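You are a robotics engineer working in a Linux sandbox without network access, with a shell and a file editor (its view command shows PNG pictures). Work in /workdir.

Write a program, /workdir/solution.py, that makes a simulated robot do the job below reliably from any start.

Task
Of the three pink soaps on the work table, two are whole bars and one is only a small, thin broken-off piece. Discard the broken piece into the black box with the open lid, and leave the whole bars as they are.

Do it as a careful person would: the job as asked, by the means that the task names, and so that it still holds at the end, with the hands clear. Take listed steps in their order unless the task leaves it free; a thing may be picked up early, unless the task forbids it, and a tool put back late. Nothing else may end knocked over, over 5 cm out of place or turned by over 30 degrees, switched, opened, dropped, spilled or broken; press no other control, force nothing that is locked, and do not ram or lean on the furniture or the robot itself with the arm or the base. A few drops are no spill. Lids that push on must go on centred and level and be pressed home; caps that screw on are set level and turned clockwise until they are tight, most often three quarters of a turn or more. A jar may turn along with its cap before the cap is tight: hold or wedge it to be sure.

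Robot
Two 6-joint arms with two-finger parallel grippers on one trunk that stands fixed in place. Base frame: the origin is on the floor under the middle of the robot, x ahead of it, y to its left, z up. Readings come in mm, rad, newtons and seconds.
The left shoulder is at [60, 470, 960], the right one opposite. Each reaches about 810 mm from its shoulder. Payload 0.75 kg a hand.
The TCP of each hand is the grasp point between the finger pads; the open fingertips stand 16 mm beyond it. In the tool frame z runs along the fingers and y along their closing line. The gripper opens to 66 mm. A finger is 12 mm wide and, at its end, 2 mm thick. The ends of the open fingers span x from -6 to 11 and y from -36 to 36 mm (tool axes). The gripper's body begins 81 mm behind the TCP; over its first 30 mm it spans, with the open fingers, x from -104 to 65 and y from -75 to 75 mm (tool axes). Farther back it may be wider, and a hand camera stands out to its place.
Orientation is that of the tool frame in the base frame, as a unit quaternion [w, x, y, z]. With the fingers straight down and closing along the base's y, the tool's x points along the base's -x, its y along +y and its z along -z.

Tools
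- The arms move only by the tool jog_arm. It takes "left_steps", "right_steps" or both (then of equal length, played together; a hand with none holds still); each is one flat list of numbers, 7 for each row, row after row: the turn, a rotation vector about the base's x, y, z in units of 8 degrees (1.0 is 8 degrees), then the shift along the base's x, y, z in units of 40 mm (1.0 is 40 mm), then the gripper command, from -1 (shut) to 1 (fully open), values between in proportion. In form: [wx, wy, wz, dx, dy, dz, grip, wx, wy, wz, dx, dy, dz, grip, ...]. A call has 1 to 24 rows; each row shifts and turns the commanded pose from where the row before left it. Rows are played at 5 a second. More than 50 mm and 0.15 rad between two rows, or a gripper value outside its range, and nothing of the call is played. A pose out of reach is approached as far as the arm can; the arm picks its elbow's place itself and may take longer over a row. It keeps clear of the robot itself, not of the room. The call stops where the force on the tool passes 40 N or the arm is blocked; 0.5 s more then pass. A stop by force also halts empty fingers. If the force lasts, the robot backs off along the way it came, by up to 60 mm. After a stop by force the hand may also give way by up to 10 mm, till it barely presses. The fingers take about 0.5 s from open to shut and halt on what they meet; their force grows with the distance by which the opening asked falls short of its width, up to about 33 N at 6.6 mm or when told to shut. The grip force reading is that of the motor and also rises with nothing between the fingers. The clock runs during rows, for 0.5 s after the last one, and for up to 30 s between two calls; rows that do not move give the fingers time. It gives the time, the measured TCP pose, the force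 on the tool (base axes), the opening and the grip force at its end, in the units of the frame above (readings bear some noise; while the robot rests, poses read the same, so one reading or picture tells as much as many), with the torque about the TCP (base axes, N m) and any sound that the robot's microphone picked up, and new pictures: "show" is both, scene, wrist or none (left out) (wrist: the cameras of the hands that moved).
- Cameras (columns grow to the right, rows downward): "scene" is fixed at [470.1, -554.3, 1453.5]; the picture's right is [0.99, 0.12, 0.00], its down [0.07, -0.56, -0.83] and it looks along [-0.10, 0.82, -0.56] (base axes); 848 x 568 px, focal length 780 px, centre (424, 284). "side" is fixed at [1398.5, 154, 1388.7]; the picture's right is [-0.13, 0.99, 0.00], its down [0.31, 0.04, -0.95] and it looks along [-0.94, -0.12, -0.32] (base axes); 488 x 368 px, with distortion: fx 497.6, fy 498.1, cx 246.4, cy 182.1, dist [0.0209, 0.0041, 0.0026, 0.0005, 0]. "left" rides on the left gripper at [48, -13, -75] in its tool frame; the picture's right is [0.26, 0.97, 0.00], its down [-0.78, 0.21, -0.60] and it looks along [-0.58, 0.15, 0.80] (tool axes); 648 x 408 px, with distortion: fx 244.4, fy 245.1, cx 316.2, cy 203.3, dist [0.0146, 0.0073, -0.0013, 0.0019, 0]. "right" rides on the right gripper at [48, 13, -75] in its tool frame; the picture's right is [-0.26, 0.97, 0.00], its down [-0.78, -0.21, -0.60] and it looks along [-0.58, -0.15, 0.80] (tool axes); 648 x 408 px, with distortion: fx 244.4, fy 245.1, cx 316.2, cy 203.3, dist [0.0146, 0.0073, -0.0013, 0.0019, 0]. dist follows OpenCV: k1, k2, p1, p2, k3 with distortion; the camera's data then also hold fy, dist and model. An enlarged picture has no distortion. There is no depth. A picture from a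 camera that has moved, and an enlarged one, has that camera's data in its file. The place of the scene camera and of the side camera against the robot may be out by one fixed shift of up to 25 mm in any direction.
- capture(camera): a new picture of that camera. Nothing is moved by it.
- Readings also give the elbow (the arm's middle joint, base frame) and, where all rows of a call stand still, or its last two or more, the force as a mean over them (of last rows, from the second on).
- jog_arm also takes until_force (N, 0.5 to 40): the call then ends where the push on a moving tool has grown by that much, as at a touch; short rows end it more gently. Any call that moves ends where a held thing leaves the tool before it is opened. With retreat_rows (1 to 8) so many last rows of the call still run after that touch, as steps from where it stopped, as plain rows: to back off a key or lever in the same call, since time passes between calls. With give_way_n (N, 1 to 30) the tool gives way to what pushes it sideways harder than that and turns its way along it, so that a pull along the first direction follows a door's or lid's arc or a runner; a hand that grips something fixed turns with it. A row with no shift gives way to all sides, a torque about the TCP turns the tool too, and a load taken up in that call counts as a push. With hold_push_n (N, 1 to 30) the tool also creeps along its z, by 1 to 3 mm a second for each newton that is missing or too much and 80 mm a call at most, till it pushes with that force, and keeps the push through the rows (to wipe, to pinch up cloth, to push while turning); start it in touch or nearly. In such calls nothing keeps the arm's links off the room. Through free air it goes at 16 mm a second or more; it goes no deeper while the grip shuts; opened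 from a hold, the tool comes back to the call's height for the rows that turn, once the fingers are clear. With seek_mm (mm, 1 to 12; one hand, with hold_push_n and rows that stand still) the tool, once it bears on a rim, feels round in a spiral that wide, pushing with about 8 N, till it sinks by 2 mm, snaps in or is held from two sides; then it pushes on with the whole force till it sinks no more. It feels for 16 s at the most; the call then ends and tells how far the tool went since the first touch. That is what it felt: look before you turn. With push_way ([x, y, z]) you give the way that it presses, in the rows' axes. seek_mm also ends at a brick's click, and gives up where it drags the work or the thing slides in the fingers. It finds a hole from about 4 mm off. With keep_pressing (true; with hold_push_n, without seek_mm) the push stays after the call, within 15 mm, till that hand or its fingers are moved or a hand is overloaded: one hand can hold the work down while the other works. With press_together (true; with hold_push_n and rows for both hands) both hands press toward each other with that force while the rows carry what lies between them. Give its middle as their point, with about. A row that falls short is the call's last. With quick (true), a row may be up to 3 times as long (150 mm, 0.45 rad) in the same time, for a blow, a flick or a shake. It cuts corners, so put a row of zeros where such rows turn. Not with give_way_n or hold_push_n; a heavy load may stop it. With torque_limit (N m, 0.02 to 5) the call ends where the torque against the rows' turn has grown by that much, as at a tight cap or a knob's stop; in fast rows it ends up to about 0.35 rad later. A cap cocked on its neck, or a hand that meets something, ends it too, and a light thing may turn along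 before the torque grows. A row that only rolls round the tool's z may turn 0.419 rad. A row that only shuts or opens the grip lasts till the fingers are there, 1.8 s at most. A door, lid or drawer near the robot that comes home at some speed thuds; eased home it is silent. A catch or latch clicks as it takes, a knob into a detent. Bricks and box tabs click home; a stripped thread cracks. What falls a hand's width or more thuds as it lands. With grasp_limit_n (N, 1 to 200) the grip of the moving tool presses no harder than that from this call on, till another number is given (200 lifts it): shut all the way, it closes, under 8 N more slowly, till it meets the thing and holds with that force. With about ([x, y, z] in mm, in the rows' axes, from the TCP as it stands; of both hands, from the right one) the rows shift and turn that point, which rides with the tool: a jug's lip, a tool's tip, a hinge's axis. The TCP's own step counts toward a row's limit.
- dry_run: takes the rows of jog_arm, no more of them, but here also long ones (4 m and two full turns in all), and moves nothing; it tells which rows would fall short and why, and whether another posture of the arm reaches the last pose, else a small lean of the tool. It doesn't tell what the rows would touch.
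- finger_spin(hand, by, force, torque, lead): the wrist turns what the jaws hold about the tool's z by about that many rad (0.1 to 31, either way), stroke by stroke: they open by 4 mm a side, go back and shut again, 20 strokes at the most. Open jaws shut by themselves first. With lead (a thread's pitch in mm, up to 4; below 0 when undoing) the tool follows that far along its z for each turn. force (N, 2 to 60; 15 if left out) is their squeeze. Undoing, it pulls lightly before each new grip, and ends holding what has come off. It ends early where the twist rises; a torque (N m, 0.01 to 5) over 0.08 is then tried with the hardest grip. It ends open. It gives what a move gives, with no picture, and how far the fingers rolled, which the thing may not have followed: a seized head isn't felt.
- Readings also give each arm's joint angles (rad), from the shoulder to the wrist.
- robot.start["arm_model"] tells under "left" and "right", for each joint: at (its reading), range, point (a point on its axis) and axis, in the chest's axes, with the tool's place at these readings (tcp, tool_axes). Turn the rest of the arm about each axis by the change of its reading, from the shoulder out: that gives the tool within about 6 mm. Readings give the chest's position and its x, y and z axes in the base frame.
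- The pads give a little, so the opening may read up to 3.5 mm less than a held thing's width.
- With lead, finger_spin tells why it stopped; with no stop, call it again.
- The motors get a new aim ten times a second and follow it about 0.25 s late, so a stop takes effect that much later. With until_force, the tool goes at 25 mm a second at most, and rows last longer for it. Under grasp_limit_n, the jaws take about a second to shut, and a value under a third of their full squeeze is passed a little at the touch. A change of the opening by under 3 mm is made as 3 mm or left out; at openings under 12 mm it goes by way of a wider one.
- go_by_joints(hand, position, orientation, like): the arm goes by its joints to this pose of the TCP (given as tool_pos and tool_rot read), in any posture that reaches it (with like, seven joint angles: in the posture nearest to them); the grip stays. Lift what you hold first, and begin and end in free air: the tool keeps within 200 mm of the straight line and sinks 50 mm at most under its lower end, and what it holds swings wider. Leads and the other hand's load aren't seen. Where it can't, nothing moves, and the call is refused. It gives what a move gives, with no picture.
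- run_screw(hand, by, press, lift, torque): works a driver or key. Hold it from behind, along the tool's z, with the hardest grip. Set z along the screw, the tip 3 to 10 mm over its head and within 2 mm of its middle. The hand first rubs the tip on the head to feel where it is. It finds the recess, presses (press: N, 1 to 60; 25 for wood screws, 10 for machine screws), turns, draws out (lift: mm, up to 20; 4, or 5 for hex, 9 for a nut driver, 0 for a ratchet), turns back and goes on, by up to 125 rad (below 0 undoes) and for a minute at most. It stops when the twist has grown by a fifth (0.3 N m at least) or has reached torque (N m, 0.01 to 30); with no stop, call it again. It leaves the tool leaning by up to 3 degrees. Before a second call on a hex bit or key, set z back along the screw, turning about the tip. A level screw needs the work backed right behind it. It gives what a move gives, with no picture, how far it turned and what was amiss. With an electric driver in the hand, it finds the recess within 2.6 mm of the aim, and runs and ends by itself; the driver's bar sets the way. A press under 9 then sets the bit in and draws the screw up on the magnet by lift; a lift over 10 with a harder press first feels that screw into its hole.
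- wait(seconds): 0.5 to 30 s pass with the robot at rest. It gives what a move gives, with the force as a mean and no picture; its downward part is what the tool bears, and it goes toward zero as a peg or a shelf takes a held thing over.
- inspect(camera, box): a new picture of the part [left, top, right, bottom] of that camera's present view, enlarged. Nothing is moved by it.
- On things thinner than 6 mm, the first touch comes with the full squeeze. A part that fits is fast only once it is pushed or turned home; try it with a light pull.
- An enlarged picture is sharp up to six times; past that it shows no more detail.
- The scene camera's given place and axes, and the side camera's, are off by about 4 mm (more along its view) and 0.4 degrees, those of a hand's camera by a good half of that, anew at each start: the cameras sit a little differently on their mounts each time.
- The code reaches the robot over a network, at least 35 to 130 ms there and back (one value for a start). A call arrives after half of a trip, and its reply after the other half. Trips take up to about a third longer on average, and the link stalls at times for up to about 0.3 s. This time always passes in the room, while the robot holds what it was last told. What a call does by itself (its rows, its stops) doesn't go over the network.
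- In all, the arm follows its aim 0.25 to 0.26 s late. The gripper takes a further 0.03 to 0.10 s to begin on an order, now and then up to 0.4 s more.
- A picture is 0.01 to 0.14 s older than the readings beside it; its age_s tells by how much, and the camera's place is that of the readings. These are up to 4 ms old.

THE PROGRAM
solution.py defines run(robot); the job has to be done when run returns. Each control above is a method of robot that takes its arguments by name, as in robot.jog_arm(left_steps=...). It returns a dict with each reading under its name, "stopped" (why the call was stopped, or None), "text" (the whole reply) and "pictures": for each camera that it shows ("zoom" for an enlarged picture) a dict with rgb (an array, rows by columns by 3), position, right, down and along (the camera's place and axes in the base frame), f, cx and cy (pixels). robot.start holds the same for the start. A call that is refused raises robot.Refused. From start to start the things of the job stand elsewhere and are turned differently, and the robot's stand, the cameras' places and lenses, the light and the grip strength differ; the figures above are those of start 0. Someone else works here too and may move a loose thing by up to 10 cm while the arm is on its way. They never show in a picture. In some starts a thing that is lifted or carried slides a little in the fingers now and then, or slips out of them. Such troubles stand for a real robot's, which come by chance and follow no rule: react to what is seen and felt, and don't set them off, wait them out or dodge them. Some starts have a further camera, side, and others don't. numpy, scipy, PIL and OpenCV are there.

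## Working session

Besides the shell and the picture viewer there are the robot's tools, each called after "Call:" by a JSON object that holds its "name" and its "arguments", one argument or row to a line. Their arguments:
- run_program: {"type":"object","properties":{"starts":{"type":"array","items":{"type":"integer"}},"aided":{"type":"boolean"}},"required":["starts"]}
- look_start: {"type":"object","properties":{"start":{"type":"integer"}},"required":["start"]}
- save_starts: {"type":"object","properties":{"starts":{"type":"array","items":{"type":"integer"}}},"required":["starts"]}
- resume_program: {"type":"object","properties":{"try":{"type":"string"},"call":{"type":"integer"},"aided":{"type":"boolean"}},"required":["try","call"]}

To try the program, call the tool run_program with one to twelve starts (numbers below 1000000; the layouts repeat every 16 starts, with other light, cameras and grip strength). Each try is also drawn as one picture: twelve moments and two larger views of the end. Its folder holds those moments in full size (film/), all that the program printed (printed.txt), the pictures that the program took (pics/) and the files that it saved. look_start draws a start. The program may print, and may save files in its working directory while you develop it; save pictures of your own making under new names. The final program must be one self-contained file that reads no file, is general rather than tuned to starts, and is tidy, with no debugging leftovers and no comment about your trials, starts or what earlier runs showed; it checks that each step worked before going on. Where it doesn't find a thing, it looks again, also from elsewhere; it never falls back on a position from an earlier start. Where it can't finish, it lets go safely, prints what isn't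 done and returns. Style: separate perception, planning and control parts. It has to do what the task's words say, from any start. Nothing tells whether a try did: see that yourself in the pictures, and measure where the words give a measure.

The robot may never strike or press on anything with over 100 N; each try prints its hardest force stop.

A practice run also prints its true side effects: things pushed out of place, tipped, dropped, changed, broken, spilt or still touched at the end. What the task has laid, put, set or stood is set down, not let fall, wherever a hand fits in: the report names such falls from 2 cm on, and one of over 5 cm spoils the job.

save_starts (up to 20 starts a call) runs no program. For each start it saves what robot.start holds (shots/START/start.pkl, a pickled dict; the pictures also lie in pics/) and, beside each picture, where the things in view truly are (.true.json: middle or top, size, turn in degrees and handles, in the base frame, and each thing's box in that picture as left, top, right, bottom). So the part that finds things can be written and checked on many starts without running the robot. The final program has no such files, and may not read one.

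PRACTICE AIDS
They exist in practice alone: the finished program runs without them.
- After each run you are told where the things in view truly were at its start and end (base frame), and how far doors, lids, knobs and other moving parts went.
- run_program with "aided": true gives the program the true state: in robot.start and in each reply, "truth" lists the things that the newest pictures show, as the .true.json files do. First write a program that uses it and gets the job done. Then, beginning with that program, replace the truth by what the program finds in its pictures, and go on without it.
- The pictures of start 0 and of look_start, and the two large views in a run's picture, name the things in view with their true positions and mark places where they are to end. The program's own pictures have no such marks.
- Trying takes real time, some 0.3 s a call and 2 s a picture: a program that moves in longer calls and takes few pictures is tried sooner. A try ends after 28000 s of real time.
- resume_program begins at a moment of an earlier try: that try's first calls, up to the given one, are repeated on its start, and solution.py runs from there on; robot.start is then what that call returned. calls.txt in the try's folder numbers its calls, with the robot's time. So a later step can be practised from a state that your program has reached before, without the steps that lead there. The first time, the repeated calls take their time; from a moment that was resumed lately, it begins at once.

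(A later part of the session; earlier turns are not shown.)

```bash
cd /workdir && sed -n 1,420p src/b_perc.py
```

```text
# ======================================================================================
# Perception
# ======================================================================================

SEARCH_X, SEARCH_Y = (290, 830), (-400, 480)
SHAPES = {"bar 1": BAR, "bar 2": BAR, "box": BOX, "piece": PIECE, "machine": MACHINE}
CLEARLY = 0.3            # the sight from which a picture shows a thing clearly
LONGEST_MOVE = 130.0     # how far a thing can have been moved between two looks


@dataclass(eq=False)
class Thing:
    shape: Shape
    p: np.ndarray
    yaw: float
    witnesses: frozenset = frozenset()      # the cameras that have shown it clearly at this place

    @property
    def confirmed(self):
        return len(self.witnesses) >= 2

    @property
    def pose(self):
        c, s = np.cos(self.yaw), np.sin(self.yaw)
        return Pose(self.p, np.array([[c, -s, 0], [s, c, 0], [0, 0, 1]]))

    @property
    def core(self):
        return self.p + self.pose.R @ self.shape.core

    def blocks(self):
        return [block.placed(self.pose) for block in self.shape.blocks]

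    def near(self, other, distance, angle=np.inf):
        turned = abs((self.yaw - other.yaw + np.pi) % (2 * np.pi) - np.pi)
        return np.linalg.norm(self.p - other.p) < distance and turned < angle

    def stands_in(self, other):
        """Whether its middle is too near to another thing for both to be there."""
        solids = [BOX_BODY.placed(other.pose)] if other.shape is BOX else other.blocks()
        return min(block.distance(self.p + 7 * UP) for block in solids) < (5 if self.shape is PIECE else 20)


@dataclass(frozen=True)
class Offset:
    """How far a camera or a hand truly is from its reading: a shift, and a turn about its origin."""
    shift: np.ndarray
    rotvec: np.ndarray

    def true_pose(self, read):
        return Pose(read.p + self.shift, turn(self.rotvec) @ read.R)

    def read_pose(self, true):
        return Pose(true.p - self.shift, turn(-self.rotvec) @ true.R)

    def plus(self, change):
        return Offset(self.shift + change[:3], self.rotvec + change[3:])


NO_OFFSET = Offset(np.zeros(3), np.zeros(3))


def colour_maps(rgb):
    """How much each pixel looks like soap, black plastic, green enamel or the wooden top (0 to 1).

    Colours are taken against the table's wood, which cancels the camera's cast and brightness.
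    The edge maps are not saturated, so that an edge lies where they fall fastest.
    """
    image = cv2.GaussianBlur(rgb.astype(np.float32), (0, 0), 0.7) + 2
    red, blue = np.log(image[..., 0] / image[..., 1]), np.log(image[..., 2] / image[..., 1])
    level = image.max(axis=2)
    wooden = (blue < -0.14) & (blue > -0.6) & (red > 0.04) & (red < 0.33) & (level > 105)
    wood_red, wood_blue, wood_level = ([np.median(c[wooden]) for c in (red, blue, level)]
                                       if wooden.sum() > 500 else (0.17, -0.3, 185.0))
    level = level / wood_level
    magenta = (red + blue - wood_red - wood_blue) / -wood_blue
    green = ramp(red, -0.02, -0.1) * ramp(level, 0.1, 0.17) * ramp(level, 0.9, 0.75)
    red, blue = red / wood_red, blue / wood_blue
    pink = ramp(magenta, 0.3, 0.7) * ramp(red, 0.3, 0.65)
    pink_edge = np.clip(magenta, -0.5, 1.6) * ramp(level, 0.2, 0.35)
    return {"pink": pink * ramp(level, 0.35, 0.55),
            "pink edge": pink_edge,
            "held": pink * ramp(level, 0.12, 0.25),
            "held edge": np.clip(magenta, -0.5, 1.2) * ramp(level, 0.1, 0.25),
            "dark": ramp(level, 0.55, 0.25),
            "dark edge": 1.8 * (1 - np.minimum(level, 1.15)),
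            "glare": ramp(image[..., 1], 228, 245),
            "green": green,
            "green edge": green,
            "wood": ramp(magenta, 0.7, 0.4) * ramp(blue, 0.2, 0.45) * ramp(red, 0.15, 0.4) * ramp(level, 0.4, 0.6)}


def inside_polygon(corners, pixels):
    """Which pixels lie in a convex polygon, given in the order of cv2.convexHull."""
    steps = np.roll(corners, -1, axis=0) - corners
    relative = pixels[:, None] - corners
    return (steps[:, 0] * relative[..., 1] - steps[:, 1] * relative[..., 0] > 0).all(axis=1)


def unblocked(eyes, points, things):
    """For each eye, which points none of these things stands in front of."""
    rays = points - eyes[:, None]
    free = np.ones(rays.shape[:2], bool)
    for thing in things:
        for block in thing.blocks():
            enter, leave = block.crossing(eyes[:, None], rays)[:2]
            free &= (enter > leave) | (enter > 1) | (leave < 0)
    return free


class View:
    """One picture, free of distortion, with the place of its camera and the parts that the robot hides."""

    def __init__(self, camera, picture, reading):
        self.camera = camera
        self.focal = np.array([picture["f"], picture.get("fy", picture["f"])])
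        self.middle = np.array([picture["cx"], picture["cy"]])
        self.read = Pose(np.array(picture["position"], float), Rotation.from_matrix(
            np.array([picture["right"], picture["down"], picture["along"]]).T).as_matrix())
        self.mount = tool_pose(reading, camera) if camera in HANDS else self.read
        self.place(NO_OFFSET)
        self.rgb = np.ascontiguousarray(picture["rgb"])
        covered = np.ones(self.rgb.shape[:2], np.float32)
        if picture.get("dist") is not None:
            K = np.array([[self.focal[0], 0, self.middle[0]], [0, self.focal[1], self.middle[1]], [0, 0, 1]])
            self.rgb, covered = (cv2.undistort(a, K, np.array(picture["dist"], float)) for a in (self.rgb, covered))
        self.maps = colour_maps(self.rgb)
        self.open = cv2.erode((covered > 0.99).astype(np.uint8), np.ones((5, 5), np.uint8), borderValue=0)

    def hide(self, points):
        """Leave out the part of the picture that a convex body covers."""
        pixels, depth = self.project(points)
        if (depth > 4).sum() >= 3:
            hull = cv2.convexHull(np.clip(pixels[depth > 4], -8000, 8000).astype(np.int32))
            cv2.fillConvexPoly(self.open, hull, 0)
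            cv2.polylines(self.open, [hull], True, 0, 14)

    def place(self, offset):
        """Put the camera where this offset of its mount takes it."""
        self.offset, R = offset, turn(offset.rotvec)
        self.frame = Pose(self.mount.p + offset.shift + R @ (self.read.p - self.mount.p), R @ self.read.R)

    def project(self, points, frames=None):
        """Pixels and depths of points, in this picture or if the camera stood at each of these frames."""
        seen = self.frame.local(points) if frames is None else (points - frames.p[:, None]) @ frames.R
        depth = np.maximum(seen[..., 2], 1.0)
        return seen[..., :2] / depth[..., None] * self.focal + self.middle, depth

    def pixels_for(self, width, point):
        return max(1.5, width * self.focal[0] / self.project(point)[1])

    @staticmethod
    def at(image, pixels):
        """The image's values at the nearest pixels, 0 beyond its border."""
        col, row = np.moveaxis(np.rint(np.clip(pixels, -1, 9999)).astype(int), -1, 0)
        inside = (col >= 0) & (row >= 0) & (col < image.shape[1]) & (row < image.shape[0])
        return image[row * inside, col * inside] * inside

    def shows(self, points, frames=None):
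        """Which points lie in the part of the picture that the robot leaves free."""
        pixels, depth = self.project(points, frames)
        return (self.at(self.open, pixels) > 0) & (depth > 10)

    def hulls(self, thing):
        """For each convex part of a thing: the points that make its outline, and their pixels."""
        found = []
        for vertices in thing.shape.hulls:
            points = thing.pose.apply(vertices)
            pixels, depth = self.project(points)
            if depth.min() > 10:
                order = cv2.convexHull(pixels.astype(np.float32), returnPoints=False)[:, 0]
                found.append((points[order], pixels[order]))
        return found

    def outline(self, thing, count, others=()):
        """Points spread along a thing's outline, their outward normals, and which no other thing hides."""
        hulls = self.hulls(thing)
        result = [np.zeros((0, 5))]
        for index, (points, pixels) in enumerate(hulls):
            steps = np.roll(pixels, -1, axis=0) - pixels
            ends = np.r_[0, np.cumsum(np.linalg.norm(steps, axis=1))]
            along = (np.arange(count) + 0.5) / count * ends[-1]
            edge = np.searchsorted(ends, along) - 1
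            share = ((along - ends[edge]) / np.diff(ends)[edge])[:, None]
            samples = points[edge] * (1 - share) + np.roll(points, -1, axis=0)[edge] * share
            normals = unit(steps[edge])[:, ::-1] * (1, -1)
            outer = np.ones(count, bool)
            for _, cover in hulls[:index] + hulls[index + 1:]:
                outer &= ~inside_polygon(cover, self.project(samples)[0] + 2 * normals)
            result.append(np.c_[samples, normals][outer])
        result = np.vstack(result)
        points, normals = result[:, :3], result[:, 3:]
        pixels, margin = self.project(points)[0], max(3, self.pixels_for(3, thing.core))
        alike = [other for other in others if other.shape.colour == thing.shape.colour]
        clear = unblocked(self.frame.p[None], points, [other for other in others if other not in alike])[0]
        for other in alike:
            for _, cover in self.hulls(other) if other is not thing else ():
                clear &= ~inside_polygon(cover, pixels + 2 * normals)
                clear &= ~inside_polygon(cover, pixels - margin * normals)
        return points, normals, clear

    def mirroring(self, thing, points, normals):
        """Which outline points bound a face of the glossy box that is seen so flat that it mirrors the table."""
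        flat = np.zeros(len(points), bool)
        if thing.shape is BOX:
            pixels = self.project(points)[0] - 1.5 * normals
            rays = unit(np.c_[(pixels - self.middle) / self.focal, np.ones(len(pixels))]) @ self.frame.R.T
            for part in (BOX_BODY, BOX_LID):
                near, far, face, slant = part.placed(thing.pose).crossing(self.frame.p, rays)
                mouth = (face == 2) & (part is BOX_BODY)
                flat |= (near < far) & ~mouth & (slant < 0.35)
        return flat

    def evidence(self, thing, points, normals, gap, pixels):
        """For outline points if they lay at these pixels: up to 1 for an edge, 0 if hidden, -1 for bare table."""
        colour, inner, outer = thing.shape.colour, pixels - gap * normals, pixels + gap * normals
        inside, outside = self.at(self.maps[colour], inner), self.at(self.maps[colour], outer)
        if colour == "pink":
            outside = np.maximum(outside, 0.6 * (1 - self.at(self.maps["wood"], outer)))
            against = np.maximum(1 - inside - self.at(self.maps["dark"], inner) - self.at(self.maps["glare"], inner), 0)
        else:
            against = self.at(self.maps["wood"], inner) * ~self.mirroring(thing, points, normals)
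        return (inside * (1 - outside) - against) * self.at(self.open, inner) * self.at(self.open, outer)

    def judge(self, thing, others=()):
        """The shares of a thing's outline that speak for and against its being there."""
        points, normals, clear = self.outline(thing, 48, others)
        if not len(points):
            return 0.0, 0.0
        gap = max(2.0, self.pixels_for(2.5, thing.core))
        evidence = clear * self.evidence(thing, points, normals, gap, self.project(points)[0])
        return float(np.maximum(evidence, 0).mean()), float(np.maximum(-evidence, 0).mean())

    def sight(self, thing, others=()):
        """How clearly the picture shows a thing at its place, from -1 to 1."""
        support, against = self.judge(thing, others)
        return support - against

    def contradicts(self, thing, others=()):
        return self.judge(thing, others)[1] > 0.17


def witnesses(views, thing, others):
    return frozenset(view.camera for view in views if view.sight(thing, others) > CLEARLY)


def find_edges(view, thing, others, reach):
    """Where the picture shows edges within reach (mm) of a thing's outline: points, normals, pixels."""
    points, normals, clear = view.outline(thing, 64, others)
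    points, normals = points[clear], normals[clear]
    if not len(points):
        return points, normals, normals
    colour, pixels = thing.shape.colour, view.project(points)[0]
    reach = int(np.ceil(np.clip(view.pixels_for(reach, thing.core), 2.5, 40)))
    steps = np.arange(-reach - 2, reach + 2.1, 0.5)
    lines = pixels[:, None] + steps[:, None] * normals[:, None]
    profile = cv2.remap(view.maps[colour + " edge"].astype(np.float32),
                        np.clip(lines, -9, 9999).astype(np.float32), None, cv2.INTER_LINEAR)
    visible = view.at(view.open, lines) > 0
    before, after = profile[:, :-8], profile[:, 8:]
    drop = (before - after) * (visible[:, :-8] & visible[:, 8:]) * ramp(before, 0.45, 0.9)
    best = np.argmax(drop * (1 - 0.3 * (steps[4:-4] / reach) ** 2), axis=1)
    rows, window = np.arange(len(best)), best[:, None] + np.arange(8)
    fall = np.maximum(-np.diff(profile, axis=1)[rows[:, None], window], 0) ** 2 + 1e-12
    edges = pixels + (((steps[window] + 0.25) * fall).sum(axis=1) / fall.sum(axis=1))[:, None] * normals
    good = (drop[rows, best] > 0.35) & (view.at(view.open, edges + 4 * normals) > 0)
    good &= (view.at(view.open, pixels) > 0) & ~view.mirroring(thing, points, normals)
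    if colour == "pink":
        good &= view.at(view.maps["dark"], edges + 3 * normals) < 0.7
    return points[good], normals[good], edges[good]


def fit_outlines(views, things, prior, others, reaches=(6, 4, 4, 3, 2, 2), moved=None):
    """Shift the cameras and the things until the outlines lie on the edges in the pictures.

    The unknowns are six per view (shift, turn) and four per thing (shift, yaw); prior is their
    covariance, and moved is how far they already are from its mean.  Returns both anew.
    """
    information = np.linalg.inv(prior)
    moved = np.zeros(len(prior)) if moved is None else moved
    first_thing = 6 * len(views)
    for reach in reaches:
        normal, rhs = information.copy(), -information @ moved
        for (i, view), (j, thing) in itertools.product(enumerate(views), enumerate(things)):
            points, normals, edges = find_edges(view, thing, others, reach)
            if len(points) < 8:
                continue
            pixels, depth = view.project(points)
            miss = ((edges - pixels) * normals).sum(axis=1)
            weights = 0.15 / (1 + (miss / max(0.8, 0.35 * view.pixels_for(reach, thing.core))) ** 2)
            slope = normals * view.focal / depth[:, None]
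            slope = np.c_[slope, -(slope * (pixels - view.middle) / view.focal).sum(axis=1)] @ view.frame.R.T
            J = np.c_[-slope, -np.cross(points - view.mount.p - view.offset.shift, slope),
                      slope, np.cross(points - thing.p, slope)[:, 2]]
            columns = np.r_[6 * i + np.arange(6), first_thing + 4 * j + np.arange(4)]
            normal[np.ix_(columns, columns)] += J.T @ (J * weights[:, None])
            rhs[columns] += J.T @ (weights * miss)
        step = np.linalg.solve(normal, rhs)
        moved = moved + step
        for view, change in zip(views, step[:first_thing].reshape(-1, 6)):
            view.place(view.offset.plus(change))
        for thing, change in zip(things, step[first_thing:].reshape(-1, 4)):
            thing.p, thing.yaw = thing.p + change[:3], thing.yaw + change[3]
    return np.linalg.inv(normal), moved


def fit_thing(views, thing, others=(), spread=(15, 15, 0.5, 0.4)):
    """Fit one thing with the cameras held still."""
    fit_outlines(views, [thing], np.diag(np.r_[np.full(6 * len(views), 1e-5), spread] ** 2), others,
                 (8, 6, 6, 4, 4, 3, 2))
    return thing


def align(view, things, prior):
    """Find the camera's offset, drawn from its prior, that brings the known things onto the picture."""
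    outlines = [(thing, *view.outline(thing, 24, things)) for thing in things]
    start, best = view.offset, np.zeros(6)
    root = np.linalg.cholesky(prior)
    for scale, width in ((1.2, 6.0), (0.4, 4.0), (0.15, 3.0)):
        draws = best + np.r_[np.zeros((1, 6)), scale * RNG.standard_normal((1500, 6))]
        changes = draws @ root.T
        R = turn(start.rotvec + changes[:, 3:])
        places = view.mount.p + start.shift + changes[:, :3] + R @ (view.read.p - view.mount.p)
        scores = -0.01 * (draws ** 2).sum(axis=1)
        for thing, points, normals, clear in outlines:
            if clear.any():
                pixels = view.project(points[clear], Pose(places, R @ view.read.R))[0]
                gap = view.pixels_for(width, thing.core)
                evidence = view.evidence(thing, points[clear], normals[clear], gap, pixels)
                scores += np.maximum(evidence, 0.3 * evidence).sum(axis=1) / len(points)
        best = draws[np.argmax(scores)]
    view.place(start.plus(root @ best))
    fit_outlines([view], things, block_diag(prior, 1e-8 * np.eye(4 * len(things))), things,
                 (10, 8, 6, 4, 3), np.r_[root @ best, np.zeros(4 * len(things))])


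def search(view, shape, count=3):
    """The places and turns on the table at which a shape fits this picture best."""
    step = 5 if shape.colour == "pink" else 8
    grid = table_top(step)
    pixels = view.project(grid + shape.core)[0]
    grid = grid[view.at(view.maps[shape.colour], pixels) * view.at(view.open, pixels) > 0.5]
    around = np.linspace(0, 2 * np.pi, 16, endpoint=False)
    ring = (60 if shape is PIECE else 90) * np.c_[np.cos(around), np.sin(around), 0 * around]
    grid = grid[view.at(view.maps["wood"], view.project((grid + shape.core * (1, 1, 0))[:, None] + ring)[0])
                .mean(axis=1) > 0.1]
    cells = np.unique(grid[:, :2] // 60, axis=0, return_inverse=True)[1].ravel()
    found = []
    for cell in np.unique(cells):
        places = grid[cells == cell]
        for yaw in shape.yaws:
            model = Thing(shape, places.mean(axis=0), yaw)
            points, normals, _ = view.outline(model, 24)
            if len(points):
                pixels = view.project(points + (places - model.p)[:, None])[0]
                scores = view.evidence(model, points, normals, view.pixels_for(0.7 * step, model.core), pixels).mean(1)
                found.append((scores.max(), Thing(shape, places[scores.argmax()], yaw)))
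    best = []
    for score, thing in sorted(found, key=lambda pair: -pair[0]):
        known = any(thing.near(other, 25, 0.6 if shape is BOX else np.inf) for other in best)
        if score > 0.1 and len(best) < count and not known:
            best.append(thing)
    return best


def fit_load(view, load):
    """The piece's pose between the fingers: a new one if the hand camera shows that it has moved."""
    view, tool, piece = copy(view), load.inverse(), Thing(HELD_PIECE, np.zeros(3), 0.0)
    view.mount, view.read = tool, tool.then(view.mount.relative(view.read))
    view.place(NO_OFFSET)
    before, axes = view.sight(piece), block_diag(tool.R, tool.R)
    align(view, [piece], axes @ np.diag([5.0, 1.0, 2.0, 0.03, 0.1, 0.04]) ** 2 @ axes.T)
    return view.offset.true_pose(tool).inverse() if view.sight(piece) > max(before + 0.03, 0.2) else load


def box_floor(box, step):
    """Points over the floor of the box, at the height of a piece that lies on it."""
    x, y = (np.arange(-half + 4, half - 3, step) for half in BOX_MOUTH)
    return box.pose.apply(np.array(np.meshgrid(x, y, 14.0)).reshape(3, -1).T)


def table_top(step):
    return np.array(np.meshgrid(np.arange(*SEARCH_X, step), np.arange(*SEARCH_Y, step), TABLE_Z)).reshape(3, -1).T


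class World:
    """Where the things stand and how far each camera and hand is from its reading, as one Kalman filter.

    A hand's error is made of errors in its six joints plus a free shift and turn.
    """

    def __init__(self, start):
        self.arms = {hand: Kinematics(start, hand) for hand in HANDS}
        self.things = {}
        self.views = {}
        self._machine_seen = 0.15      # it never moves, so only a better sight of it than the best so far counts
        self._first = {hand: self.arms[hand].jacobian(tool_pose(start, hand))[:3] for hand in HANDS}
        self._last = {hand: tool_pose(start, hand) for hand in HANDS}
        fixed = [14.0] * 3 + [0.006] * 3
        hand = [8.0] * 3 + [0.015] * 3 + list(np.radians([1.5, 1.2, 1.5, 4.0, 2.5, 2.5]))
        spreads = {"scene": fixed, "side": fixed, "left": hand, "right": hand,
                   **{name: [1.0] * 4 for name in SHAPES}}
        ends = np.cumsum([len(spread) for spread in spreads.values()])
        self._slots = {name: np.arange(end - len(spread), end) for (name, spread), end in zip(spreads.items(), ends)}
        self._afresh = {camera: 1.5 * np.array(spread[:6]) for camera, spread in spreads.items()}
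        self._state = np.zeros(ends[-1])
        self._covariance = np.diag(np.concatenate(list(spreads.values())) ** 2)

    def _mapping(self, name, read=None):
        """The matrix that gives a camera's offset, or a thing's place, from the filter's state."""
        part = np.eye(len(self._slots[name]))
        if name in HANDS:
            J = self.arms[name].jacobian(read)
            part = np.c_[np.eye(6), np.r_[J[:3] - self._first[name], J[3:]]]
        rows = np.zeros((len(part), len(self._state)))
        rows[:, self._slots[name]] = part
        return rows

    def offset(self, camera, read):
```

```bash
cd /workdir && sed -n 420,600p src/b_perc.py
```

```text
    def offset(self, camera, read):
        return NO_OFFSET.plus(self._mapping(camera, read) @ self._state)

    def true_pose(self, hand, read):
        return self.offset(hand, read).true_pose(read)

    def read_pose(self, hand, true):
        """What the hand reads when it truly is at this pose."""
        read = self.offset(hand, true).read_pose(true)
        return self.offset(hand, read).read_pose(true)

    def joint_errors(self, hand):
        """A hand's error as a shift of the whole arm and an angle for each joint."""
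        state = self._state[self._slots[hand]]
        return state[:3] - self._first[hand] @ state[6:], state[6:]

    def view(self, camera, picture, reading):
        """A picture as a view, placed where its camera is expected, less what the arms hide."""
        view = View(camera, picture, reading)
        view.place(self.offset(camera, view.mount))
        for hand, arm in self.arms.items():
            tool = self.true_pose(hand, tool_pose(reading, hand))
            for side in (-1, 1):
                view.hide(tool.apply(finger_points(reading[hand + "_gripper_width"], side)))
            if hand != camera:
                for block in HAND_BLOCKS + (HAND_CAMERA[hand],):
                    view.hide(tool.apply(block.corners()))
                joints = (arm.shoulder, np.array(reading[hand + "_elbow"]), arm.wrist(tool))
                for ends in (joints[:2], joints[1:]):
                    view.hide(np.vstack([end + LINK_RADIUS * np.r_[np.eye(3), -np.eye(3)] for end in ends]))
        return view

    def _loosen(self, name, spread):
        slots = self._slots[name][:len(spread)]
        self._covariance[slots, slots] += np.square(spread)

    def _enter(self, name, thing):
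        """Put a thing at a new place.  It stays the same thing, for the plans, if that is all but the old one."""
        current = self.things.get(name)
        if current and current.near(thing, 15, 0.3):
            current.p, current.yaw = thing.p, thing.yaw
        else:
            self.things[name] = thing
        self._covariance[self._slots[name]] = self._covariance[:, self._slots[name]] = 0
        self._loosen(name, [40, 40, 2.0 if name == "piece" else 0.5, 0.5])

    def _register(self, view):
        """Place a view's camera by the known things: afresh, if several of them then fit much better."""
        marks = [replace(thing) for thing in self.things.values() if thing.shape is not MACHINE]
        if not marks:
            return
        align(view, marks, self._against(self._mapping(view.camera, view.mount)))
        if any(view.contradicts(mark, marks) for mark in marks):
            fresh = copy(view)
            align(fresh, marks, np.diag(self._afresh[view.camera] ** 2))
            gains = np.array([fresh.sight(mark, marks) - view.sight(mark, marks) for mark in marks])
            if (gains > 0.3).sum() >= 2 and gains.min() > -0.3:
                view.place(fresh.offset)
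                self._loosen(view.camera, self._afresh[view.camera])

    def _revise(self, name, views, thorough):
        """Look for a thing that is unknown or not where it was.

        What several cameras have shown is given up on the word of one only for a place near by.
        """
        current, shape = self.things.get(name), SHAPES[name]
        others = [thing for key, thing in self.things.items() if key != name]
        solids = [other for other in others if other.shape in (BAR, BOX)]
        missing = not current or (shape is not MACHINE and any(view.contradicts(current, others) for view in views))
        if not (missing or thorough):
            return

        def possible(thing):
            if shape is MACHINE:
                return not any(other.confirmed and other.stands_in(thing) for other in solids)
            return not any(thing.stands_in(other) for other in solids)

        def credible(thing):
            if shape is MACHINE or len(witnesses(views, thing, others)) >= 2:
                return True
            if "machine" in self.things and thing.stands_in(self.things["machine"]):
                return False
            return not (current and current.confirmed) or (missing and thing.near(current, LONGEST_MOVE))

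        def support(thing):
            return sum(view.sight(thing, others) for view in views) if possible(thing) else -1.0

        rivals = [fit_thing(views, rival, others) for view in views for rival in search(view, shape) if possible(rival)]
        best = max(filter(credible, rivals), key=support, default=None)
        standing = support(current) if current else 0.0
        needed = max(self._machine_seen, standing) if shape is MACHINE else max(CLEARLY, standing + 0.15)
        if best and support(best) > needed:
            self._enter(name, best)
            if shape is MACHINE:
                self._machine_seen = support(best)
        elif standing < -0.25:
            del self.things[name]

    def observe(self, views, names=tuple(SHAPES), thorough=False):
        """Take in pictures of one moment.  names: the things that stand on the table."""
        self.things = {name: thing for name, thing in self.things.items() if name in names}
        for name, thing in self.things.items():
            self._loosen(name, [1.5, 1.5, 0.2, 0.03] if name == "piece" else [0.5, 0.5, 0.05, 0.005])
        for view in views:
            self.views[view.camera] = view
            if view.camera in HANDS:
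                last, self._last[view.camera] = self._last[view.camera], view.mount
                way = np.linalg.norm(view.mount.p - last.p) + 150 * np.linalg.norm(rotvec_of(view.mount.R @ last.R.T))
                self._loosen(view.camera, np.repeat([1.0, 0.003], 3) * np.sqrt(0.1 + way / 60))
        mappings = [self._mapping(view.camera, view.mount) for view in views]
        expected = [NO_OFFSET.plus(rows @ self._state) for rows in mappings]
        for view, offset in zip(views, expected):
            view.place(offset)
            self._register(view)
        for name in names:
            self._revise(name, views, thorough)
        marks = [name for name in self.things if name != "machine"]
        rows = np.vstack(mappings + [self._mapping(name) for name in marks])
        prior = rows @ self._covariance @ rows.T
        moved = np.concatenate([np.r_[view.offset.shift - offset.shift, view.offset.rotvec - offset.rotvec]
                                for view, offset in zip(views, expected)] + [np.zeros(4 * len(marks))])
        posterior, moved = fit_outlines(views, [self.things[name] for name in marks], prior,
                                        list(self.things.values()), moved=moved)
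        gain = np.linalg.solve(prior, rows @ self._covariance).T
        change = gain @ moved
        self._state += change
        self._covariance -= gain @ (prior - posterior) @ gain.T
        self._covariance = (self._covariance + self._covariance.T) / 2
        for thing in self.things.values():
            thing.witnesses |= witnesses(views, thing, self.things.values())
        if "machine" in self.things and marks:
            shift = np.mean([change[self._slots[name][:2]] for name in marks], axis=0)
            self.things["machine"].p = self.things["machine"].p + np.r_[shift, 0]

    def _against(self, rows):
        """The covariance of a camera's offset against the things as a whole."""
        marks = [self._mapping(name)[:3] for name in self.things if name != "machine"]
        rows = rows - np.r_[np.mean(marks, axis=0), np.zeros((3, len(self._state)))]
        return rows @ self._covariance @ rows.T + np.diag(np.repeat([0.5, 0.001], 3) ** 2)

    def visible(self, camera, points, frames=None):
        """Which points a camera has in free sight: in its newest picture, or from each of these frames."""
        view = self.views[camera]
        frames = view.frame[None] if frames is None else frames
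        tall = [thing for name, thing in self.things.items() if name != "piece"]
        return view.shows(points, frames) & unblocked(frames.p, points, tall)

    def pink_in_box(self, camera):
        """The area of the box's floor, in square mm, on which the newest picture shows soap.

        It is nearly dark in there, so the soap tells by its hue alone.
        """
        view, points = self.views[camera], box_floor(self.things["box"], 2.0)
        points = points[self.visible(camera, points)[0]]
        if not len(points):
            return 0.0
        image = cv2.GaussianBlur(view.rgb.astype(np.float32), (0, 0), view.pixels_for(2.0, points[0]))
        red, green, blue = (view.at(channel, view.project(points)[0]) for channel in cv2.split(image))
        return 4.0 * np.count_nonzero((red > 1.3 * green + 1.5) & (red + blue > 2.2 * green + 1.0))

    def sight(self, camera, name):
        """How clearly that camera's newest picture shows a thing where it is taken to be (up to 1)."""
        if name not in self.things:
            return 0.0
        return self.views[camera].sight(self.things[name], list(self.things.values()))
```

```bash
cd /workdir && cat src/c_plan.py
```

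```text
# ======================================================================================
# Planning
# ======================================================================================

IMPOSSIBLE = 100.0      # the cost from which a plan is not used
TIP_HEIGHT = 1.5        # of the fingertips over the table in a grasp
STANDOFF = 70.0         # from how far a plan's pose is approached in a straight line
RELEASE_GAP = 12.0      # by how much the fingers open to let go
HANDOVER_COST = 4.0
STAND = Block.spanning((-250, 190), (-620, 620), (700, 920))
UNSEEN = Block.spanning((470, 900), (-600, 600), (TABLE_Z, TABLE_Z + 290))


def leaning(azimuth, tilt, slope):
    """Orientations with the fingers tilted from straight down toward the azimuth and their closing line sloped."""
    return Rotation.from_euler("ZYX", np.stack([azimuth, np.pi - tilt, slope], axis=-1)).as_matrix()


def skin(block, spacing=20.0):
    """Points all over a block's surface."""
    axes = [np.linspace(-1, 1, int(np.ceil(2 * half / spacing)) + 1) for half in block.half]
    grid = np.array(list(itertools.product(*axes)))
    return block.centre + (grid[np.abs(grid).max(axis=1) == 1] * block.half) @ block.R.T


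@dataclass(frozen=True)
class Gripper:
    """A hand with its fingers so far open, and the pose in the tool frame of the piece that it holds."""
    hand: str
    opening: float
    load: Pose = None

    @property
    def load_centre(self):
        return self.load.p + self.load.R @ PIECE.core

    def opened(self):
        return replace(self, opening=self.opening + RELEASE_GAP)

    def closed_on(self, piece):
        """The gripper once it has shut on a piece at this pose in the tool frame: the pads centre and align it."""
        axis = np.abs(piece.R[1, :2]).argmax()
        R = turn(np.cross(piece.R[:, axis] * np.sign(piece.R[1, axis]), (0, 1, 0))) @ piece.R
        centre = (piece.p + piece.R @ PIECE.core) * (1, 0, 1)
        return Gripper(self.hand, PIECE_SIZE[axis], Pose(centre - R @ PIECE.core, R))

    def spheres(self):
        """Centres in the tool frame and radii of spheres that stand for the hand and its load."""
        levels = np.linspace(FINGERTIP, FINGER_SECTIONS[-1, 0], 14)
        sections = np.array([np.interp(-levels, -FINGER_SECTIONS[:, 0], column) for column in FINGER_SECTIONS.T]).T
        corners = np.vstack([finger_points(self.opening, side, sections) for side in (-1, 1)]).reshape(-1, 4, 3)
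        fingers = np.vstack([corners.reshape(-1, 3), corners[:, 1::2].mean(axis=1)])
        body = np.vstack([skin(block) for block in HAND_BLOCKS + (HAND_CAMERA[self.hand],)])
        load = self.load.apply(PIECE.hulls[0][::2]) if self.load else np.zeros((0, 3))
        return (np.vstack([fingers, body, load]),
                np.r_[2 * ramp(fingers[:, 2], 0, -40), np.full(len(body), 9.0), np.zeros(len(load))])


@dataclass(frozen=True)
class Plan:
    """A pose of the tool, in the frame of the thing that it is aimed at (if any), and the way out from it."""
    cost: float
    gripper: Gripper
    target: Thing
    tool: Pose
    rise: float = 0.0

    def pose(self, back=0.0):
        pose = self.target.pose.then(self.tool) if self.target else self.tool
        return pose.shifted(back * way_out(pose, self.rise))

    def carrying(self, gripper):
        """The same plan for a load that has moved in the fingers: the piece's middle stays where it was."""
        shift = self.tool.R @ (self.gripper.load_centre - gripper.load_centre)
        return replace(self, gripper=gripper, tool=self.tool.shifted(shift))


def way_out(poses, rise):
    """The direction in which a hand withdraws: back along its fingers, and upward by that share."""
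    return unit(rise * UP - poses.R[..., 2])


def cheapest(plans):
    return min(plans, key=lambda plan: plan.cost)


def minimise(cost, low, high, count, refined):
    """The best parameters between two bounds and their cost, by random search that narrows down."""
    low, high = np.array(low, float), np.array(high, float)
    tries = np.vstack([(low + high) / 2, RNG.uniform(low, high, (count, len(low)))])
    costs = cost(tries)
    for scale, kept in ((0.1, 16), (0.07, 12), (0.05, 8), (0.03, 5), (0.02, 3), (0.01, 2)):
        keep = np.argsort(costs)[:kept]
        near = tries[RNG.choice(keep, refined)] + scale * (high - low) * RNG.standard_normal((refined, len(low)))
        near = np.clip(near, low, high)
        tries, costs = np.vstack([tries[keep], near]), np.r_[costs[keep], cost(near)]
    return tries[[costs.argmin()]], float(costs.min())


def shortfall(value, enough, least):
    """A cost that is 0 while there is enough, 1 at the least that will do, and impossible beyond."""
    share = np.maximum((value - enough) / (least - enough), 0)
    return np.where(share > 1, IMPOSSIBLE * share, share ** 2)


class Planner:
    """Chooses poses of the hands, as they truly are to stand, within reach and clear of everything."""

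    def __init__(self, world):
        self.world = world
        self.failed = []      # hands and poses that did not work, and are shunned

    def strain(self, hand, poses):
        """The cost of being near the end of the arm's reach or of a joint's travel."""
        arm, (shift, angles) = self.world.arms[hand], self.world.joint_errors(hand)
        poses = poses.shifted(-shift)
        return (2 * shortfall(arm.stretch(poses), 0.88, 0.975)
                + shortfall(arm.slack(arm.joints(poses) - angles), 0.35, 0.06))

    def clearance(self, gripper, poses, working=False):
        """The least distance of the hand and the forearm from the things, for a stack of poses.

        A working hand may come up to the piece, and with its fingers and its load down to the table.
        """
        arm, (centres, radii) = self.world.arms[gripper.hand], gripper.spheres()
        wrists, elbows = arm.wrist(poses), arm.elbow(arm.joints(poses))
        forearm = wrists[:, None] + np.linspace(0, 1, 8)[:, None] * (elbows - wrists)[:, None]
        points = np.concatenate([poses.apply(centres), forearm], axis=1)
        radii = np.r_[radii, np.full(8, LINK_RADIUS)]
        gaps = np.minimum((points[..., 2] - TABLE_Z - radii + 40 * (radii < 5) * working).min(axis=1), 40)
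        things = self.world.things
        obstacles = [(block, 8 * (name == "machine")) for name, thing in things.items()
                     if name != "piece" or not (working or gripper.load) for block in thing.blocks()]
        obstacles += [(STAND, 0)] + [(UNSEEN, 0)] * ("box" not in things)
        low, high = points.min(axis=1) - 50, points.max(axis=1) + 50
        for block, margin in obstacles:
            corners = block.corners()
            near = ((high > corners.min(axis=0)) & (low < corners.max(axis=0))).all(axis=1)
            gaps[near] = np.minimum(gaps[near], (block.distance(points[near]) - radii).min(axis=1) - margin)
        return gaps

    def overhang(self, gripper, poses):
        """The cost of holding the piece nearer to the robot than any thing stands, where the table may end."""
        edge = min((thing.p[0] for thing in self.world.things.values()), default=SEARCH_X[0])
        return (np.maximum(edge - poses.p[..., 0], 0) / 25) ** 2 * bool(gripper.load)

    def approach_cost(self, gripper, poses, costs=0.0, rise=0.0, least=1.0):
        """Add the cost of reach and clearance, at these poses and on the straight way in to them."""
        out = STANDOFF * way_out(poses, rise)
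        costs = costs + self.strain(gripper.hand, poses) + 0.3 * self.strain(gripper.hand, poses.shifted(out))
        for hand, pose in self.failed:
            if hand == gripper.hand:
                costs += 1.5 * np.exp(-((pose.step_to(poses) / np.repeat([80, 0.4], 3)) ** 2).sum(axis=1))
        for share, weight in ((0, 3), (1, 1), (0.5, 0.5), (0.2, 0.5)):
            live = costs < IMPOSSIBLE
            costs[~live] += 50 * IMPOSSIBLE
            if live.any():
                gaps = self.clearance(gripper, poses.shifted(share * out)[live], working=True)
                costs[live] += weight * shortfall(gaps, least + 11 + 8 * share, least + 4 * share)
        return costs

    @staticmethod
    def _grasp_poses(piece, quarter, x):
        """Tool poses round a piece for rows of: tilt, skew, slope of the closing line, shift along the piece."""
        tilt, skew, slope, along = x.T
        R = leaning(piece.yaw + quarter * np.pi / 2 + skew, tilt, slope)
        poses = Pose(piece.core + along[:, None] * np.cross(R[..., 1], UP) - 1.5 * R[..., 0], R)
        tips = np.vstack([finger_points(PIECE_SIZE[1 - quarter % 2], side, FINGER_SECTIONS[:2]) for side in (-1, 1)])
        lowest = poses.apply(tips)[..., 2].min(axis=1)
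        return poses.backed(((piece.p[2] + TIP_HEIGHT - lowest) / -R[:, 2, 2])[:, None])

    def grasp(self, hand, piece):
        """The best grasp of a piece that lies there: across its width if that can be done, else along it."""
        plans = []
        for quarter in range(4):
            for room, price in ((20, 0.0), (12, 0.8)):
                gripper = Gripper(hand, PIECE_SIZE[1 - quarter % 2] + room)

                def cost(x):
                    awkward = ((x / (0.7, 0.17, 0.1, 6)) ** 2).sum(axis=1)
                    return self.approach_cost(gripper, self._grasp_poses(piece, quarter, x), awkward)

                x, value = minimise(cost, (-0.6, -0.2, -0.14, -6), (0.9, 0.2, 0.14, 6), 100, 16)
                tool = piece.pose.relative(self._grasp_poses(piece, quarter, x)[0])
                plans.append(Plan(value + price + 0.7 * (quarter % 2), gripper, piece, tool))
                if value < 0.8:
                    break
        return cheapest(plans)

    def fall_room(self, pieces):
        """How much room the piece has on every side if it falls into the box from these poses."""
        outline = self.world.things["box"].pose.local(pieces.apply(PIECE.hulls[0][::2]))
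        room = (BOX_MOUTH - np.abs(outline[..., :2])).min(axis=-1)
        return np.minimum(room, np.interp(outline[..., 2], *LID_FACE) - outline[..., 1]).min(axis=-1)

    def release(self, gripper):
        """The best pose from which to let the piece into the box: low, well over the mouth, the box in sight."""
        box, rise = self.world.things["box"], 0.6
        outward = box.p - self.world.arms[gripper.hand].shoulder
        view = self.world.views[gripper.hand]
        marks = box.pose.apply(np.vstack([BOX_BODY.corners(), BOX_LID.corners()[::2]]))

        def poses(x):
            R = leaning(np.arctan2(outward[1], outward[0]) + x[:, 0], x[:, 1], x[:, 2])
            return Pose(box.pose.apply(x[:, 3:] + BOX_SIZE * UP) - R @ gripper.load_centre, R)

        def cost(x):
            tools = poses(x)
            costs = (2 * shortfall(self.fall_room(tools.then(gripper.load)), 14, 4) + (x[:, 2] / 0.3) ** 2
                     + (x[:, 5] + 10) / 30 + 0.3 * ramp(np.abs(x[:, 1]), 0.8, 1.6))
            live = costs + self.strain(gripper.hand, tools) < IMPOSSIBLE
            cameras = tools.shifted(STANDOFF / 2 * way_out(tools, rise))[live].then(view.mount.relative(view.read))
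            costs[live] += 1.5 * ramp(view.shows(marks, cameras).mean(axis=1), 0.5, 0.0)
            return self.approach_cost(gripper.opened(), tools, costs, rise, 4.0)

        x, value = minimise(cost, (-3.6, -1.6, -0.4, -18, -18, -10), (3.6, 1.6, 0.4, 18, 2, 120), 30000, 300)
        return Plan(value, gripper, box, box.pose.relative(poses(x)[0]), rise)

    def set_down(self, gripper, taker):
        """The best free place, among the things on the table, at which to lay the piece for a hand to take."""
        places = np.array([thing.p[:2] for thing in self.world.things.values()], np.float32)
        area = cv2.convexHull(places)[:, 0]
        tool, waiting = gripper.load.inverse(), Gripper(taker, PIECE_SIZE[1] + 20)

        def poses(x):
            return Pose(np.c_[x[:, :2], np.full(len(x), TABLE_Z)], turn(x[:, 2:3] * UP))

        def cost(x):
            pieces = poses(x)
            R = leaning(x[:, 2] + np.pi * (x[:, 4] > 0), x[:, 3], 0 * x[:, 3])
            takes = Pose(pieces.p + (FINGERTIP + 2) * UP, R)
            costs = (x[:, 3] / 0.7) ** 2 + IMPOSSIBLE * ~inside_polygon(area, x[:, :2])
            return self.approach_cost(waiting, takes, self.approach_cost(gripper.opened(), pieces.then(tool), costs))

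        x, value = minimise(cost, (*area.min(axis=0), -3.3, -0.3, -1), (*area.max(axis=0), 3.3, 0.8, 1), 3000, 80)
        return Plan(value, gripper, None, poses(x)[0].then(tool))

    def choose(self):
        """The grasp to begin with, at the cost of the whole job, and its release (None: the other hand's)."""
        grasps = [self.grasp(hand, self.world.things["piece"]) for hand in HANDS]
        releases = [self.release(grasp.gripper.closed_on(grasp.tool.inverse())) for grasp in grasps]
        options = [(replace(grasp, cost=grasp.cost + release.cost), release)
                   for grasp, release in zip(grasps, releases)]
        first = cheapest(grasps)
        options.append((replace(first, cost=first.cost + HANDOVER_COST + cheapest(releases).cost), None))
        return min(options, key=lambda option: option[0].cost)

    def still_good(self, plan):
        """Whether a plan can be carried out with the things where they are now seen."""
        pose = plan.pose()[None]
        gripper = plan.gripper.opened() if plan.gripper.load else plan.gripper
        shift = self.world.joint_errors(gripper.hand)[0]
        return (self.world.arms[gripper.hand].stretch(pose.shifted(-shift))[0] < 0.985
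                and self.clearance(gripper, pose, working=True)[0] > 0
                and (not plan.rise or self.fall_room(pose.then(gripper.load))[0] > 2))

    def viewpoint(self, gripper, spots, here):
        """The cost and the pose from which a hand's camera sees most spots; high up while a tall thing is unknown."""
        hand, view = gripper.hand, self.world.views[gripper.hand]
        lowest = 110 if {"box", "machine"} <= set(self.world.things) else 310
        camera, middle = view.mount.relative(view.read), spots.mean(axis=0)
        reach = spots.std(axis=0) + (200, 200, 0)

        def poses(x):
            return Pose(x[:, :3], leaning(x[:, 3], x[:, 4], 0 * x[:, 4]))

        def cost(x):
            tools = poses(x)
            way = here.step_to(tools)
            costs = 0.3 * self.strain(hand, tools) + np.linalg.norm(way / np.repeat([600, 4], 3), axis=1)
            costs += self.overhang(gripper, tools) + 2 * IMPOSSIBLE * (self.strain(hand, tools) > IMPOSSIBLE)
            live = costs < IMPOSSIBLE
            costs[live] += 6 * (1 - self.world.visible(hand, spots, tools[live].then(camera)).mean(axis=1))
            live &= costs <= np.sort(costs)[min(200, len(costs) - 1)]
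            costs[~live] += IMPOSSIBLE
            costs[live] += shortfall(self.clearance(gripper, tools[live]), 35, 20)
            return costs

        x, value = minimise(cost, (*(middle - reach)[:2], TABLE_Z + lowest, -3.6, -1.1),
                            (*(middle + reach)[:2], TABLE_Z + 350, 3.6, 1.1), 8000, 150)
        return value, poses(x)[0]

    def escape(self, gripper, here):
        """The best pose to draw back to in a straight line from a tight place."""
        ends = [here.shifted(STANDOFF * way_out(here, rise)) for rise in (0.6, 0.0, 1.5, 6.0)]

        def cost(end):
            gaps = self.clearance(gripper, here.line_to(end)[20::35], working=True)
            return min(self.strain(gripper.hand, end[None])[0], 10) - np.sqrt(np.maximum(gaps, 0)).sum() \
                - 0.1 * min(end.p[2] - here.p[2], 50)

        return min(ends, key=cost)

    def route(self, gripper, start, goal):
        """A smooth way between two poses as they are read, and whether it keeps clear."""
        arm, (shift, angles) = self.world.arms[gripper.hand], self.world.joint_errors(gripper.hand)
        first, last = arm.joints(start), arm.joints(goal)

        def ways(bulges, count, errors=0):
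            t = np.linspace(0, 1, count)[:, None]
            line = arm.pose(first + t * (last - first) + errors)
            bows = 4 * t * (1 - t) * ((1 - t) * bulges[:, None, :3] + t * bulges[:, None, 3:])
            return Pose((line.p + bows).reshape(-1, 3), np.tile(line.R, (len(bulges), 1, 1)))

        def measure(bulges, count):
            true = ways(bulges, count, angles).shifted(shift)
            values = self.clearance(gripper, true), arm.stretch(ways(bulges, count)), self.overhang(gripper, true)
            return [value.reshape(-1, count) for value in values]

        def cost(bulges):
            gaps, stretch, overhang = measure(bulges, 16)
            return (((np.maximum(35 - gaps, 0) / 10) ** 3 + overhang).mean(axis=1)
                    + (bulges ** 2).sum(axis=1) / 100 ** 2 + 20 * (ramp(stretch, 0.96, 1.0) ** 2).sum(axis=1))

        bulge = np.zeros((1, 6))
        if cost(bulge)[0] > 0.15:
            bulge = minimise(cost, (-130, -130, -40) * 2, (130, 130, 180) * 2, 80, 24)[0]
        gaps, stretch, _ = (values[0] for values in measure(bulge, 50))
        clear = gaps.min() > min(gaps[0] - 2, gaps[-1] - 2, 10) and stretch.max() < max(0.985, stretch[0] + 0.003)
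        return ways(bulge, 200), clear
```

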